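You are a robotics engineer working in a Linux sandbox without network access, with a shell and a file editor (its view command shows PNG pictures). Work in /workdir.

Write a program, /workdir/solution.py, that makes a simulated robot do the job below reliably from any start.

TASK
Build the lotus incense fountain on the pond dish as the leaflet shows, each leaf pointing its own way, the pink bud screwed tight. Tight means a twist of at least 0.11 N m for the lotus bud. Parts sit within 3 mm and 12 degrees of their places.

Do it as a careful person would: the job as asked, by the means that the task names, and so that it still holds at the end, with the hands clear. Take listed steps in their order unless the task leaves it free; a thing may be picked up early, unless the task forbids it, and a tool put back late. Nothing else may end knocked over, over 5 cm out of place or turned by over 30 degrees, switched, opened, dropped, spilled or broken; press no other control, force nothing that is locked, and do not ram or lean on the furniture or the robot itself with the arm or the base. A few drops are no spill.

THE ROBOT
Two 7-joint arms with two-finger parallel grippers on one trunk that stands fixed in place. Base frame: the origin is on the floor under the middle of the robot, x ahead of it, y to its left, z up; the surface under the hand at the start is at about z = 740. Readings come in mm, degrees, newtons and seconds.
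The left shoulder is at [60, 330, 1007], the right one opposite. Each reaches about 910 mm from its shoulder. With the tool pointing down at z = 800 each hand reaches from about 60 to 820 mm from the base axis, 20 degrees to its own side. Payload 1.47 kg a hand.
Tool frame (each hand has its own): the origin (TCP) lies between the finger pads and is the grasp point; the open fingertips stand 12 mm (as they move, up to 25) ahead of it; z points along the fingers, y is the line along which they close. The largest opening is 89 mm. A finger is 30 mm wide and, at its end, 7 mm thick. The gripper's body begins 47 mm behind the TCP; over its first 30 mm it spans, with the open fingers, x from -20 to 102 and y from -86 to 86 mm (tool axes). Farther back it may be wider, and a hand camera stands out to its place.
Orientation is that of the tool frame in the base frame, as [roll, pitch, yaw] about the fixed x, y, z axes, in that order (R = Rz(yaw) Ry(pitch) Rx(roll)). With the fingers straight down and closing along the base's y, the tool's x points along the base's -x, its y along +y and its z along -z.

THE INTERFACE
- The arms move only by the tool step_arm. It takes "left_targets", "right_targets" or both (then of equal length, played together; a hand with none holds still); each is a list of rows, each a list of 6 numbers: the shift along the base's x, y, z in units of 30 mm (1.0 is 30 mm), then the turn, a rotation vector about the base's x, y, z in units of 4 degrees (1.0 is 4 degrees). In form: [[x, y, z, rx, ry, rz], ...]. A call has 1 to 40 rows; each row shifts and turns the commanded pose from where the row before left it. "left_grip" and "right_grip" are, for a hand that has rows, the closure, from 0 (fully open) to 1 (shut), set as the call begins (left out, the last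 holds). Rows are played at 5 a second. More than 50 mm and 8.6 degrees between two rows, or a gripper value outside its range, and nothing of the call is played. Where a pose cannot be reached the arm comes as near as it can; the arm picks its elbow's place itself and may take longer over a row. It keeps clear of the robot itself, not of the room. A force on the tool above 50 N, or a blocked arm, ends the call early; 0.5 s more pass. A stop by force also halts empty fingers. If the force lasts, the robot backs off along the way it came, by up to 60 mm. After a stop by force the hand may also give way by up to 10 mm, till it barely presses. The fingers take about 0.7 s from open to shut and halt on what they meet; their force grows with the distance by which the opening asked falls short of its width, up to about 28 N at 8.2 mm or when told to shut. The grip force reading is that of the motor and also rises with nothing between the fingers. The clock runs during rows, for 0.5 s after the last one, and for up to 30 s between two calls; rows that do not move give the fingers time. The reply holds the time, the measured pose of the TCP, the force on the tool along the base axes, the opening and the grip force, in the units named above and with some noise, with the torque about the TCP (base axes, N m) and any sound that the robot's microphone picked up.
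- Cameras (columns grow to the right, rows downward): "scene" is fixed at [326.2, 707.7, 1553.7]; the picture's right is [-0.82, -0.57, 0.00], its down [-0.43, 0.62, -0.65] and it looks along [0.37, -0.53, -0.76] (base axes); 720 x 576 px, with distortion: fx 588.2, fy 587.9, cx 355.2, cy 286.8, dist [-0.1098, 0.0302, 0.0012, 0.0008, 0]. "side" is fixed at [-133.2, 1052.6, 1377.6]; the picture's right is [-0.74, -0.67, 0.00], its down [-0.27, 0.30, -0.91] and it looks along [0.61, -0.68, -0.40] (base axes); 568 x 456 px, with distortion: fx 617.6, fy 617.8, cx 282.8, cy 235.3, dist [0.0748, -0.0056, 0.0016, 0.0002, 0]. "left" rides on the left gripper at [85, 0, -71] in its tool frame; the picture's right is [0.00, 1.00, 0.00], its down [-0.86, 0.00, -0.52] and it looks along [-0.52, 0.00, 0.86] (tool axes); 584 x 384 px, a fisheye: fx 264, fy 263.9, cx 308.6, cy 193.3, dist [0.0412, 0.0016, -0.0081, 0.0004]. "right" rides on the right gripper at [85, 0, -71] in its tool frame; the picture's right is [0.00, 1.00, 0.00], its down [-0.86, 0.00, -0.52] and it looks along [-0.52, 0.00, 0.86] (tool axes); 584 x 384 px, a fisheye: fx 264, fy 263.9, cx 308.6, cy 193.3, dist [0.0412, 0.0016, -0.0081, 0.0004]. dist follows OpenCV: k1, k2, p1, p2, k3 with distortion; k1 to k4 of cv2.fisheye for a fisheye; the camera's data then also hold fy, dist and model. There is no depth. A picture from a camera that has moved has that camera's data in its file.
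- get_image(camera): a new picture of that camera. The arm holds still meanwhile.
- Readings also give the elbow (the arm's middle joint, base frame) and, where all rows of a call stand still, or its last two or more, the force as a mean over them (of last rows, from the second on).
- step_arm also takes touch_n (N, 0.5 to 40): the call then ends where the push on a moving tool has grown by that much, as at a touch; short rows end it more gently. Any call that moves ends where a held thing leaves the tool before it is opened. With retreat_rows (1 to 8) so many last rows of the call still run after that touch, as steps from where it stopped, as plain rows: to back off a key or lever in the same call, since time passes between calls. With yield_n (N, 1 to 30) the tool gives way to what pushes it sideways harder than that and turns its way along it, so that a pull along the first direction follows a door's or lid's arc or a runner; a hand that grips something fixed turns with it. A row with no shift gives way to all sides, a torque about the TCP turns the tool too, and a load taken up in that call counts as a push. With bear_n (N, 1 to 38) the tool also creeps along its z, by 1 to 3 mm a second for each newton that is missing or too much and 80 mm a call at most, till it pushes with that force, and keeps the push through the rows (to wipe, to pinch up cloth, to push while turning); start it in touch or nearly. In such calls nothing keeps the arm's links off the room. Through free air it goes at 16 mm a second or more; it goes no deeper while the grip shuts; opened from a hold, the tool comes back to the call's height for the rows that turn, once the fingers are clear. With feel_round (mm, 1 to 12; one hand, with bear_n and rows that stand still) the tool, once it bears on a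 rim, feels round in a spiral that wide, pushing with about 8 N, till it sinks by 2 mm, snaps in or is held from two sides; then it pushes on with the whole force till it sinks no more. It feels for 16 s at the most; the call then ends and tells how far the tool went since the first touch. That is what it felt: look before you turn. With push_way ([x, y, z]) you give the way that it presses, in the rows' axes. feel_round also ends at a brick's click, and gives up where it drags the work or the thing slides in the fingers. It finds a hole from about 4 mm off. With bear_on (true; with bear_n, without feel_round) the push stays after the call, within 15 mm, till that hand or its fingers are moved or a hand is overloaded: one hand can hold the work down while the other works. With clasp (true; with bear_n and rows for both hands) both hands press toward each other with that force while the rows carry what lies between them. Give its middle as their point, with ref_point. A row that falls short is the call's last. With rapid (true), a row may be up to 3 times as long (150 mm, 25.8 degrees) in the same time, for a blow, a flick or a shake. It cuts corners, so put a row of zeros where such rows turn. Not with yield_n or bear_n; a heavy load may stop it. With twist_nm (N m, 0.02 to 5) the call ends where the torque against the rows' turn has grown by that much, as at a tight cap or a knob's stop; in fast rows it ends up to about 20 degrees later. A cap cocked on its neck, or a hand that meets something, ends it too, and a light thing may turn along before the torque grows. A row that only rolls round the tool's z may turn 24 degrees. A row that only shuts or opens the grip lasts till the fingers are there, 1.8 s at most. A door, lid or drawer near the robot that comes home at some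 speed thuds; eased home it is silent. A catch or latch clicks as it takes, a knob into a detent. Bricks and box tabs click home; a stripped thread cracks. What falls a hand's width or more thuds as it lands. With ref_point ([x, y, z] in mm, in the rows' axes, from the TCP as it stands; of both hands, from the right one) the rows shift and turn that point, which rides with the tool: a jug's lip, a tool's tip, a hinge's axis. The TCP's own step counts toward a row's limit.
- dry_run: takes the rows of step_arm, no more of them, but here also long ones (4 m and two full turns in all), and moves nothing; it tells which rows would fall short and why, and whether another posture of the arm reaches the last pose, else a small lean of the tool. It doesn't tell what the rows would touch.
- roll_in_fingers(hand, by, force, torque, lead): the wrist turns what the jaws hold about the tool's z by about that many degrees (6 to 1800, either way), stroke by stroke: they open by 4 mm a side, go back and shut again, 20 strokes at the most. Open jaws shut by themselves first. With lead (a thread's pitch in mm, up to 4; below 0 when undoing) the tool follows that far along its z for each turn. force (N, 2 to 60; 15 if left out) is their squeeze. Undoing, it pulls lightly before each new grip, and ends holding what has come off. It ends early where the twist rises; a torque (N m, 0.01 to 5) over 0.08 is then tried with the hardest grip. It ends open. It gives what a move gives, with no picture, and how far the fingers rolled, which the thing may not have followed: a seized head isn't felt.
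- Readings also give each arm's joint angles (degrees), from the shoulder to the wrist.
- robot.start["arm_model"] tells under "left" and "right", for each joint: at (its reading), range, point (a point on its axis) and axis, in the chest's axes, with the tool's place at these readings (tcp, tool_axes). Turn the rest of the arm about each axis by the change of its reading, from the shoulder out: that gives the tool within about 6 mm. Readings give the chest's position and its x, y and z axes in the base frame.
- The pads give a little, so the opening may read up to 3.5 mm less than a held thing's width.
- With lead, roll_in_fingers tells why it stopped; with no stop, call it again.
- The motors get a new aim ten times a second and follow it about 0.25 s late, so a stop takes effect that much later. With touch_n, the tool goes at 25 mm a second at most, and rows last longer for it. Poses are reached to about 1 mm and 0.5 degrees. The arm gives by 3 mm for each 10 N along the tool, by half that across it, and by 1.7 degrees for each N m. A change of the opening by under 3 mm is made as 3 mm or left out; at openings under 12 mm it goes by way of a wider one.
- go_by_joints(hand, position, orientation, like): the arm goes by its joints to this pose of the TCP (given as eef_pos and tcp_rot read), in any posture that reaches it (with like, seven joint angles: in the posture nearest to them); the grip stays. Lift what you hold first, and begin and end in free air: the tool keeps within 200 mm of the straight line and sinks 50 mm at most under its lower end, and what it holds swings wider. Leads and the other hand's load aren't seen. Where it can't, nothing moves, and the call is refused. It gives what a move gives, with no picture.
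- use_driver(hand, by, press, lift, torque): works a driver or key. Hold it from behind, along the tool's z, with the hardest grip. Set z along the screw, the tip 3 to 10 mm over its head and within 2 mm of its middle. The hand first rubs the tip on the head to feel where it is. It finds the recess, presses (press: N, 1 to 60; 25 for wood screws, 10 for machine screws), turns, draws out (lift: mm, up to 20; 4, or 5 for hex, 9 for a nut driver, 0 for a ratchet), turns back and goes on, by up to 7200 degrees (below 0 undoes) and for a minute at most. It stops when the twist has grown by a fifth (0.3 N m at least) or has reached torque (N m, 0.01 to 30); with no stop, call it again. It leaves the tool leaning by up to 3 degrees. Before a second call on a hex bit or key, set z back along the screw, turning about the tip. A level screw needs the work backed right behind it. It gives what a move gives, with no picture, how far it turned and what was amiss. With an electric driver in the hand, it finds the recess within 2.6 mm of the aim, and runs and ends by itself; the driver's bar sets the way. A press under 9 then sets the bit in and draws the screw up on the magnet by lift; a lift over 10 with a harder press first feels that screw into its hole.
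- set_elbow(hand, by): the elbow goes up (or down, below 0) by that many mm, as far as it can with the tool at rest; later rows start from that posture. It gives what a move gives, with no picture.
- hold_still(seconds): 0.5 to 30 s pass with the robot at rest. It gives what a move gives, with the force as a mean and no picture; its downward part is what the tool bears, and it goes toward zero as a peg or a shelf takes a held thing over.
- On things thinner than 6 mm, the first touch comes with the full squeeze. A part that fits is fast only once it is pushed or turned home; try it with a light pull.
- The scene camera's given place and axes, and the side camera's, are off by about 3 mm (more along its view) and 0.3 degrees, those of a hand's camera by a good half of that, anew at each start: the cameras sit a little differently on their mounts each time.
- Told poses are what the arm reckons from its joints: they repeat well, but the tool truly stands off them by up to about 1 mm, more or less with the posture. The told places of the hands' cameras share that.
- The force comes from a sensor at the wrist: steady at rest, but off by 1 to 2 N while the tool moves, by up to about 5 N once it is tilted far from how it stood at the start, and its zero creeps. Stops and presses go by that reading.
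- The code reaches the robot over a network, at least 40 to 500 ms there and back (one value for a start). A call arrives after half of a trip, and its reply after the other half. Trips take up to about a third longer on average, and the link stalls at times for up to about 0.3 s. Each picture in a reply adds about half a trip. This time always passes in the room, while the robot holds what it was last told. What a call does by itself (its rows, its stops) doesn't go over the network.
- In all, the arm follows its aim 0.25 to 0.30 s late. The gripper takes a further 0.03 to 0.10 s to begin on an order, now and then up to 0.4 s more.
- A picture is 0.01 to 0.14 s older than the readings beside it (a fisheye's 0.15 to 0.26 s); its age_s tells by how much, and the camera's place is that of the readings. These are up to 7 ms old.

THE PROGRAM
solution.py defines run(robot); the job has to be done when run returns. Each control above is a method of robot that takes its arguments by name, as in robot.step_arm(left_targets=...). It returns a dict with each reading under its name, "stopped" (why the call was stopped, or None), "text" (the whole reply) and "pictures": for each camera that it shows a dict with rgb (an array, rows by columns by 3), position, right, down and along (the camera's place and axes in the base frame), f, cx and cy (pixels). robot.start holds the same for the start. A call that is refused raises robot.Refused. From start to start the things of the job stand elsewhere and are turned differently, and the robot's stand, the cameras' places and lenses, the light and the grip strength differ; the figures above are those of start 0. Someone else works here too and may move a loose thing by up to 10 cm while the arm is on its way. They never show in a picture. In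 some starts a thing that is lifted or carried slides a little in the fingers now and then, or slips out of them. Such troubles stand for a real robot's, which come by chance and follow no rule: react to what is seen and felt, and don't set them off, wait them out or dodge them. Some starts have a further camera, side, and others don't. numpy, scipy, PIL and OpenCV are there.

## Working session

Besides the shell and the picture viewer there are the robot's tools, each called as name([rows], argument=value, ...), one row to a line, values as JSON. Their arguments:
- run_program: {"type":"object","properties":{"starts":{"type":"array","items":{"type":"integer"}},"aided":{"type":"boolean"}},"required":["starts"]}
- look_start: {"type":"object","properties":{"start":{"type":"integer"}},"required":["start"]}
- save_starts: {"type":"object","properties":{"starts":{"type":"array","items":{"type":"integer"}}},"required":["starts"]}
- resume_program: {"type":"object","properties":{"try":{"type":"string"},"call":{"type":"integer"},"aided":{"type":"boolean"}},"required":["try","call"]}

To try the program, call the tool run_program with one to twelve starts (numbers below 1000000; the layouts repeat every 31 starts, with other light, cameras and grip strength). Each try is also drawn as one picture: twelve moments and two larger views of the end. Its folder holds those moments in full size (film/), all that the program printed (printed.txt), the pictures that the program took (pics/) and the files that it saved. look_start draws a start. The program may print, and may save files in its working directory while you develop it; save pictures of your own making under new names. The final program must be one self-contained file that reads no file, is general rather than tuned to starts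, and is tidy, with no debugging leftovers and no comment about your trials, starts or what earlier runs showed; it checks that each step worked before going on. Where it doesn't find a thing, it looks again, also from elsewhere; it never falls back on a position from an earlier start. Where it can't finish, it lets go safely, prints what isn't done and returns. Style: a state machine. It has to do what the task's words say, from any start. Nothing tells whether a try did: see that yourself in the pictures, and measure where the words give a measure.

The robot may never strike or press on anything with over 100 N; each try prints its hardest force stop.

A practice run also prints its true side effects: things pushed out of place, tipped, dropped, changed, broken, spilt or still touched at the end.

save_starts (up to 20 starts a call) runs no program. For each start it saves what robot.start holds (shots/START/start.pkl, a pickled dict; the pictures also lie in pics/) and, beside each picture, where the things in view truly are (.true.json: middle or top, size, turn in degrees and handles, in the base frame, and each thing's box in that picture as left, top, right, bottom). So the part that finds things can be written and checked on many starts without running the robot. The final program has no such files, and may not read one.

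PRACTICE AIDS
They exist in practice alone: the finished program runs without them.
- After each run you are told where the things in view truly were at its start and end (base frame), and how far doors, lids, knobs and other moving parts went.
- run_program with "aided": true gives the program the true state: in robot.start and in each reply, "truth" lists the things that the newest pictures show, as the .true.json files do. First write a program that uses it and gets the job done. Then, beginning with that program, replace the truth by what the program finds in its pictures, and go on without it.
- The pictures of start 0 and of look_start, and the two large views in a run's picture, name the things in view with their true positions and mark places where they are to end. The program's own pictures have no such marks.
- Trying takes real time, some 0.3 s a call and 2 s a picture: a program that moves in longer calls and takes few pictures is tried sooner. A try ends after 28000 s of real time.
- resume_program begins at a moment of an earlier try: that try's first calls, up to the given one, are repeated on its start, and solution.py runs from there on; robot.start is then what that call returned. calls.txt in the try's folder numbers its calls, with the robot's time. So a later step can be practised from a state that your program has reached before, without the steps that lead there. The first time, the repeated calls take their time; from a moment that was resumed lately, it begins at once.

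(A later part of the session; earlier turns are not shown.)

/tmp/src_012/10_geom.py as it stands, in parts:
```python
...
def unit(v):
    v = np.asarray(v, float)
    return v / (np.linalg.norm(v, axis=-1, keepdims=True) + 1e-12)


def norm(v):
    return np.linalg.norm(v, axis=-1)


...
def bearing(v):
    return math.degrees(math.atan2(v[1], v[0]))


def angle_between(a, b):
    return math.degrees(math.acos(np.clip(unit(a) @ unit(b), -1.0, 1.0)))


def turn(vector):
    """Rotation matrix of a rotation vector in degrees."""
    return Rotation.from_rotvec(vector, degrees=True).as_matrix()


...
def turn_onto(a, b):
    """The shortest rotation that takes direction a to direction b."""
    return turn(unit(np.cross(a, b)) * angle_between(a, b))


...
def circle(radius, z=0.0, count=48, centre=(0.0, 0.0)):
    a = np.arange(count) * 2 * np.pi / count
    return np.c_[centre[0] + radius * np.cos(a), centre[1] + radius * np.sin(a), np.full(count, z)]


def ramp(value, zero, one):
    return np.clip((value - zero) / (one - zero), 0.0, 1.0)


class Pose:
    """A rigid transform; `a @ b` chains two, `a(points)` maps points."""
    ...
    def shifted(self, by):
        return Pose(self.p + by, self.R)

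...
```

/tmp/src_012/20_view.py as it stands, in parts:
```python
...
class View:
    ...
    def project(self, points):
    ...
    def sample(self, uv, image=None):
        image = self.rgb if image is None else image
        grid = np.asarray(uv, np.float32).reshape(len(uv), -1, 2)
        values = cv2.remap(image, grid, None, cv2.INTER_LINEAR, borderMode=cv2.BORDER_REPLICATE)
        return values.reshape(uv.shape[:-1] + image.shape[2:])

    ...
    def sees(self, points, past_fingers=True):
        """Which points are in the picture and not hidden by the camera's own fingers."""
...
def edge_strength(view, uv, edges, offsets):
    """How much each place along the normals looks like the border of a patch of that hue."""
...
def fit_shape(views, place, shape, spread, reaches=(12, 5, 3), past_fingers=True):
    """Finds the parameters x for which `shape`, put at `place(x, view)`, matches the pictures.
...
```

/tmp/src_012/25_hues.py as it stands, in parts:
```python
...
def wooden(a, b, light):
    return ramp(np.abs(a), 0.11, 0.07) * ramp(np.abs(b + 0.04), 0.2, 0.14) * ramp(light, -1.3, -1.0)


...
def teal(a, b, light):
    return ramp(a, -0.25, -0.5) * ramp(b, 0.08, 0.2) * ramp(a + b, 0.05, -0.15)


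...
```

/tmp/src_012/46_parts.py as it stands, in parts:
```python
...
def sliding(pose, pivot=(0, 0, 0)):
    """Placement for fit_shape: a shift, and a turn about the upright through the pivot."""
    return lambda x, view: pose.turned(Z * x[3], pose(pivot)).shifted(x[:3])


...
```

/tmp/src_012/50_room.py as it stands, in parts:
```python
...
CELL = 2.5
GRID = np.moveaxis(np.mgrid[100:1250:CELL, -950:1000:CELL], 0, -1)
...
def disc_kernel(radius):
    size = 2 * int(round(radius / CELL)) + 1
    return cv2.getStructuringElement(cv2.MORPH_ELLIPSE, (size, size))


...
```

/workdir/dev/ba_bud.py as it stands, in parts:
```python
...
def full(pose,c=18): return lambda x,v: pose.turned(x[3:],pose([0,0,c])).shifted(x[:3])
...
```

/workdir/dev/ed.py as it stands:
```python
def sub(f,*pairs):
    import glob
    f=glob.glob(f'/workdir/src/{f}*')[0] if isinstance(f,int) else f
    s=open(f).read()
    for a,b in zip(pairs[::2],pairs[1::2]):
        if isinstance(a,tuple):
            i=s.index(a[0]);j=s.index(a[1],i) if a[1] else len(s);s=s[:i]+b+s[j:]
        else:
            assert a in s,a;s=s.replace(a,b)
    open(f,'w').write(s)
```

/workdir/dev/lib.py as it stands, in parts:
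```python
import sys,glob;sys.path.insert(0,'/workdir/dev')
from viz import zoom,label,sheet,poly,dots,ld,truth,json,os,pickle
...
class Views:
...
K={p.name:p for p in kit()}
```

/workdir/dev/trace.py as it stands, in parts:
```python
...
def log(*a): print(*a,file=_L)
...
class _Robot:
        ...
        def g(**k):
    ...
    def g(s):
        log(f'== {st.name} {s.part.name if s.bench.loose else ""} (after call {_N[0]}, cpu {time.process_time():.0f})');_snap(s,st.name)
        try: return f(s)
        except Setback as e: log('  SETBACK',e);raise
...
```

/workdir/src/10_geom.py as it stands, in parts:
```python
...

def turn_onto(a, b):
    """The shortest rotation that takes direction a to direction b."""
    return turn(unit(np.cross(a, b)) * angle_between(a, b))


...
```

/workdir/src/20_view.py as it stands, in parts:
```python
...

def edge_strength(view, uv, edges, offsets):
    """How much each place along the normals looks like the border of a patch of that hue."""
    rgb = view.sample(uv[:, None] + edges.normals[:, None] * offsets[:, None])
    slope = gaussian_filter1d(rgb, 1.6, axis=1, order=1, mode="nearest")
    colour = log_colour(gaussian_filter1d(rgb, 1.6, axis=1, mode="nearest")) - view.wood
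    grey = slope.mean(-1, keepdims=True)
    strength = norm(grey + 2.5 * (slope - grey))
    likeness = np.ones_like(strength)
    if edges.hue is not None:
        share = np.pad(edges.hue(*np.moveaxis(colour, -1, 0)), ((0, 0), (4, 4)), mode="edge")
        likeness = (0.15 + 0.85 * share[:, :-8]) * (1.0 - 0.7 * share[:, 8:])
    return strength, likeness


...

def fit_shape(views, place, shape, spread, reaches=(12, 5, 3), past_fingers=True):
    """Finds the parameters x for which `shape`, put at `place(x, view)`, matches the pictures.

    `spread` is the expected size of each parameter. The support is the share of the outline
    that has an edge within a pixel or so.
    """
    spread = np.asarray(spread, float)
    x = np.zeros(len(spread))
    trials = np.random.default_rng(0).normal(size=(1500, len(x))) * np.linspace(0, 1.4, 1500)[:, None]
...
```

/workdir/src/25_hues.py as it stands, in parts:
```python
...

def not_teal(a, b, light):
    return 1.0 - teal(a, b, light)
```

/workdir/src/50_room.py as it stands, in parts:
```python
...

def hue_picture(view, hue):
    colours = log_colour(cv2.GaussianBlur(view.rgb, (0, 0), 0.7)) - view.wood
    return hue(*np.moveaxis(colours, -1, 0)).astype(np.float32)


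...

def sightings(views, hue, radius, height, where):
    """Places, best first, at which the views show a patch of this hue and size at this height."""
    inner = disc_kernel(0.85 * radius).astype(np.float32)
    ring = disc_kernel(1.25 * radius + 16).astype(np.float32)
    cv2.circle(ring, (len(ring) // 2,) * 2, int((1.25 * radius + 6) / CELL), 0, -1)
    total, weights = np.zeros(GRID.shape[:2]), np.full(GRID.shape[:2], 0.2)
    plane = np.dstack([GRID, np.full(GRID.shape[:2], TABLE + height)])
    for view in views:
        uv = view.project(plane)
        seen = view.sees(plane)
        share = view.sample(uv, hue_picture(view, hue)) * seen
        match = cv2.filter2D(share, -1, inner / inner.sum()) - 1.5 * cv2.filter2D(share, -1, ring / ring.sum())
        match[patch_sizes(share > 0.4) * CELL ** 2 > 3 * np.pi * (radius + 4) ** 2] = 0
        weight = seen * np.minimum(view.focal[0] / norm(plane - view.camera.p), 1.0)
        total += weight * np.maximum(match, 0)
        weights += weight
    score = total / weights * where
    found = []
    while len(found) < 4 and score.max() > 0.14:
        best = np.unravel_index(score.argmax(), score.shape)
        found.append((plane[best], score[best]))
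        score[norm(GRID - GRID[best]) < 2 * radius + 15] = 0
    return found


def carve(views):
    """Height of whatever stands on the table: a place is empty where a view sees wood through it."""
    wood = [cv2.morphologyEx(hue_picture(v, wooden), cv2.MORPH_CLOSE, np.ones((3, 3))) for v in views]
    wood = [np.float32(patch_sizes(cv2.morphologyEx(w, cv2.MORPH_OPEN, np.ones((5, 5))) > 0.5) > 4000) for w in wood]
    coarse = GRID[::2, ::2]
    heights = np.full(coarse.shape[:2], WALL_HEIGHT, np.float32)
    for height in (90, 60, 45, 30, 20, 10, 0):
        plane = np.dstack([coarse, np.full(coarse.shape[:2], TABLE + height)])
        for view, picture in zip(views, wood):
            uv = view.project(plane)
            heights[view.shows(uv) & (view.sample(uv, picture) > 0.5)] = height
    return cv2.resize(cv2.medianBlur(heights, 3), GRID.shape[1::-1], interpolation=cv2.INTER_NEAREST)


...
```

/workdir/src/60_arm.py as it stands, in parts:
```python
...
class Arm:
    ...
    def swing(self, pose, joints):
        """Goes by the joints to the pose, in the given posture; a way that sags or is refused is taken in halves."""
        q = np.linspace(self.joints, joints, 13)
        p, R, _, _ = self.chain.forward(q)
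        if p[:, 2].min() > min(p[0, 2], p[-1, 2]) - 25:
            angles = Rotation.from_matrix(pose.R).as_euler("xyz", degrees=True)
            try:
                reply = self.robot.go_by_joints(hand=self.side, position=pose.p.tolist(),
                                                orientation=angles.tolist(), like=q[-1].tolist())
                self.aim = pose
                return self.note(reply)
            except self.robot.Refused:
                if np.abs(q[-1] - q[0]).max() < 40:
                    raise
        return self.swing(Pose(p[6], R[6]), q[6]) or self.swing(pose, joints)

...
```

View /workdir/tmp/m.png

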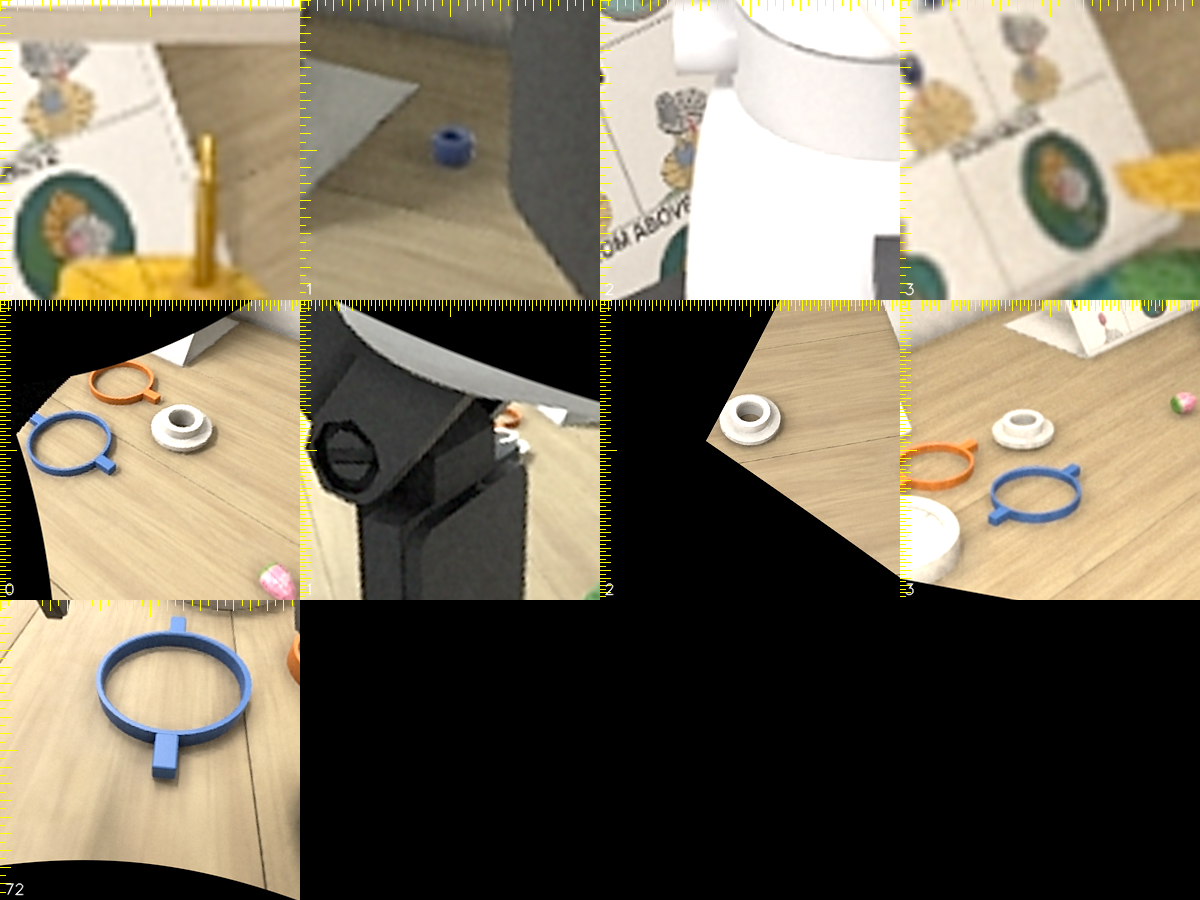

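```bash
cd /workdir && cat > /tmp/e.py <<'E'
import sys;sys.path.insert(0,'/workdir/dev')
from ed import sub
sub(10,'''def turn_onto(a, b):
    """The shortest rotation that takes direction a to direction b."""
    return turn(unit(np.cross(a, b)) * angle_between(a, b))
''','''def roll_pitch_yaw(R):
    yaw = bearing(R[:, 0])
    rest = turn(-Z * yaw) @ R
    return [bearing((rest[1, 1], -rest[1, 2])), bearing((rest[0, 0], -rest[2, 0])), yaw]
''')
sub(60,'''            angles = Rotation.from_matrix(pose.R).as_euler("xyz", degrees=True)
''','','angles.tolist()','roll_pitch_yaw(pose.R)')
sub(20,'def edge_strength(view, uv, edges, offsets):','def edge_strength(view, uv, edges, offsets, hue_weight):',
'(0.15 + 0.85 * share[:, :-8])','(1.0 - hue_weight * (1.0 - share[:, :-8]))',
'reaches=(12, 5, 3), past_fingers=True):','reaches=(12, 5, 3), hue_weight=0.85, past_fingers=True):',
'edge_strength(view, uv, edges, offsets)\n','edge_strength(view, uv, edges, offsets, hue_weight)\n')
sub(50,('def sightings','def carve'),'''def patch_spans(mask):
    """For each pixel in or beside the mask, how many pixels its patch is across."""
    _, labels, stats, _ = cv2.connectedComponentsWithStats(mask.astype(np.uint8))
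    spans = stats[:, [cv2.CC_STAT_WIDTH, cv2.CC_STAT_HEIGHT]].max(1)
    return cv2.dilate(np.float32(spans[labels] * mask), np.ones((3, 3)))


def sighting(views, hue, radius, level, where):
    """The cell at which the views best show a patch of this hue and size, or None.

    A view speaks against a place only if it shows bare ground there: it may be blocked.
    """
    inner = disc_kernel(0.85 * radius).astype(np.float32)
    ring = disc_kernel(1.25 * radius + 16).astype(np.float32)
    cv2.circle(ring, (len(ring) // 2,) * 2, int((1.25 * radius + 6) / CELL), 0, -1)
    total, weights = np.zeros(GRID.shape[:2]), np.full(GRID.shape[:2], 0.2)
    plane = np.dstack([GRID, np.broadcast_to(level, GRID.shape[:2])])
    for view in views:
        uv, seen = view.project(plane), view.sees(plane)
        scale = view.focal[0] / norm(plane - view.camera.p)
        picture = hue_picture(view, hue)
        compact = view.sample(uv, patch_spans(picture > 0.4)) < scale * (3 * radius + 30)
        share, bare = view.sample(uv, picture) * seen, view.sample(uv, hue_picture(view, ground)) * seen
        match = blurred(share * compact, inner) - 1.5 * blurred(share, ring)
        weight = np.minimum(scale, 1.0) * blurred(np.maximum(share * compact, bare), inner) ** 2
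        total += weight * np.maximum(match, 0) * ramp(blurred(bare, ring), -0.2, 0.5)
        weights += weight
    score = total / weights * where
    return np.unravel_index(score.argmax(), score.shape) if score.max() > 0.14 else None


''','def hue_picture','''def blurred(picture, kernel):
    return cv2.filter2D(picture, -1, kernel / kernel.sum())


def hue_picture''')
sub(25,'def not_teal','''def ground(a, b, light):
    return np.maximum(wooden(a, b, light), teal(a, b, light))


def not_teal''')
E
python /tmp/e.py; cat > /tmp/a.py <<'E'
import sys,re;sys.path.insert(0,'/workdir/dev')
from lib import *
# bottom views: support for hue weights, at true place and displaced
for run,s in [('012',3),('012',5),('012',8),('012',11),('011',4)]:
    V=Views(run,s);name=None
    for l in open(f'/workdir/runs/{run}_start{s}/log.txt'):
        m=re.match(r'== \w+ (.*) \(',l)
        if m:name=m[1]
        m=re.match(r'  fit (refit|fit_hold|verify) \[(\d+)\] x .* sup (\S+) \[(.*)\] yaw (\S+) tilt (\S+)',l)
        if m and float(m[3])<.5 and (float(m[6])<3 or m[1]=='refit'):
            p=K[name];v=V[int(m[2])];P=np.array(m[4].split(),float)
            if m[1]=='verify' and P[2]<745: continue
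            pose=Pose(P,turn(Z*float(m[5]))@turn(Y*(90 if float(m[6])>45 else 0)))
            f=lambda hw,d=0:fit_shape([v],sliding(pose.shifted(d),p.middle),p.shape,(1.5,1.5,.5,2),hue_weight=hw)
            away=unit((pose.p-v.camera.p)*(1,1,0))*45
            print(run,s,name,m[1],m[2],m[3],*['%.2f %s'%(g.support,np.round(g.x[:3],1)) for g in(f(.85),f(.5),f(.2))],'off %.2f %.2f'%(f(.5,away).support,f(.2,away).support))
E
python /tmp/a.py
```

```text
012 3 frog refit 24 0.44 0.44 [ 0.1 -0.3  0.2] 0.55 [ 0.1 -0.4  0.3] 0.56 [ 0.1 -0.4  0.3] off 0.34 0.40
012 3 frog fit_hold 25 0.36 0.34 [ 0.  -0.3 -0.1] 0.43 [ 0.1 -0.6 -0.1] 0.45 [ 0.2 -0.5 -0.1] off 0.27 0.37
012 3 bud refit 94 0.19 0.19 [-0.1 -0.1  0. ] 0.78 [-0.2 -0.1  0. ] 0.84 [-0.2 -0.1  0. ] off 0.27 0.47
012 3 bud refit 101 0.19 0.19 [-0.1 -0.1  0. ] 0.82 [-0.1 -0.1  0. ] 0.92 [-0.1 -0.1  0. ] off 0.27 0.42
012 3 bud refit 108 0.29 0.29 [-0.  -0.  -0.1] 0.86 [-0.1  0.1  0. ] 0.91 [-0.1  0.1  0. ] off 0.00 0.05
012 3 bud fit_hold 110 0.43 0.43 [-0.1 -0.3  0. ] 0.99 [-0.1 -0.3 -0. ] 0.99 [-0.1 -0.3 -0. ] off 0.54 0.61
012 5 frog verify 27 0.44 0.47 [-0.1 -0.1 -0. ] 0.56 [ 0.2 -0.  -0.1] 0.56 [ 0.4  0.  -0.2] off 0.25 0.34
012 5 black bead refit 54 0.33 0.35 [-0.   0.2  0.1] 0.77 [-0.   0.5  0.1] 0.84 [-0.1  0.7  0.2] off 0.16 0.14
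012 5 black bead fit_hold 55 0.35 0.40 [-0.1  0.4  0. ] 0.60 [-0.2  0.3 -0. ] 0.83 [-0.2  0.4  0. ] off 0.09 0.16
012 5 blue bead refit 74 0.28 0.21 [-0.3 -0.3  0.1] 0.77 [-0.5 -0.6  0.2] 0.85 [-0.5 -0.7  0.2] off 0.32 0.32
012 5 blue bead fit_hold 75 0.31 0.30 [0.3 0.3 0.2] 0.78 [ 0.1 -0.1  0.3] 0.83 [0.2 0.1 0.2] off 0.30 0.36
012 5 bud refit 94 0.30 0.30 [-0.   0.1  0. ] 0.93 [-0.   0.1  0. ] 0.95 [0.  0.1 0. ] off 0.32 0.44
012 8 frog refit 24 0.49 0.49 [0. 0. 0.] 0.54 [ 0.  -0.1  0. ] 0.58 [ 0.  -0.1  0.1] off 0.27 0.31
012 8 frog fit_hold 25 0.39 0.41 [-0.  -0.1  0.2] 0.49 [0.  0.  0.3] 0.51 [0.1 0.  0.4] off 0.23 0.31
012 8 frog fit_hold 26 0.44 0.44 [ 0.  -0.   0.2] 0.71 [-0.2  0.1  0.3] 0.74 [-0.2  0.1  0.3] off 0.45 0.45
012 8 black bead refit 53 0.46 0.47 [ 0.1 -0.2  0.2] 0.71 [ 0.1 -0.2  0.2] 0.82 [ 0.1 -0.2  0.1] off 0.20 0.18
012 8 blue bead refit 73 0.45 0.45 [ 0.1 -0.  -0. ] 0.45 [ 0.1 -0.  -0. ] 0.48 [ 0.1 -0.  -0. ] off 0.00 0.00
012 11 frog fit_hold 25 0.49 0.49 [ 0.1 -0.1 -0.1] 0.57 [ 0.1 -0.1 -0.1] 0.58 [ 0.1 -0.1 -0.1] off 0.22 0.23
012 11 frog verify 27 0.46 0.49 [-0.6  0.   0.3] 0.52 [-0.4  0.   0.2] 0.55 [-0.3 -0.   0.2] off 0.28 0.32
012 11 black bead refit 53 0.48 0.36 [ 1.3 -3.1 -0.3] 0.75 [ 0.1 -0.2  0.3] 0.75 [ 0.  -0.2  0.2] off 0.07 0.08
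012 11 black bead refit 54 0.49 0.49 [ 0.3 -0.8  0.2] 0.50 [ 0.1 -0.4  0.1] 0.49 [ 0.  -0.3  0.1] off 0.54 0.54
012 11 black bead fit_hold 55 0.48 0.52 [-0.2  0.3  0.1] 0.72 [-0.3  0.2  0.1] 0.77 [-0.3  0.4  0. ] off 0.23 0.27
011 4 frog fit_hold 25 0.44 0.45 [-0.1  0.5 -0.1] 0.54 [-0.1  0.5 -0. ] 0.54 [-0.1  0.5 -0. ] off 0.20 0.30
011 4 frog verify 27 0.43 0.43 [ 0.1 -0.   0. ] 0.50 [ 0.2  0.1 -0.1] 0.53 [ 0.3  0.1 -0.1] off 0.32 0.34
011 4 black bead fit_hold 55 0.43 0.44 [0.2 0.5 0. ] 0.80 [0.3 0.7 0.1] 0.93 [0.4 0.9 0.1] off 0.19 0.33
011 4 white leaf refit 83 0.03 0.04 [-0.1 -0.8  0.1] 0.05 [-0.8 -0.6  0.1] 0.06 [-2.4 -0.9  0.3] off 0.04 0.06
```

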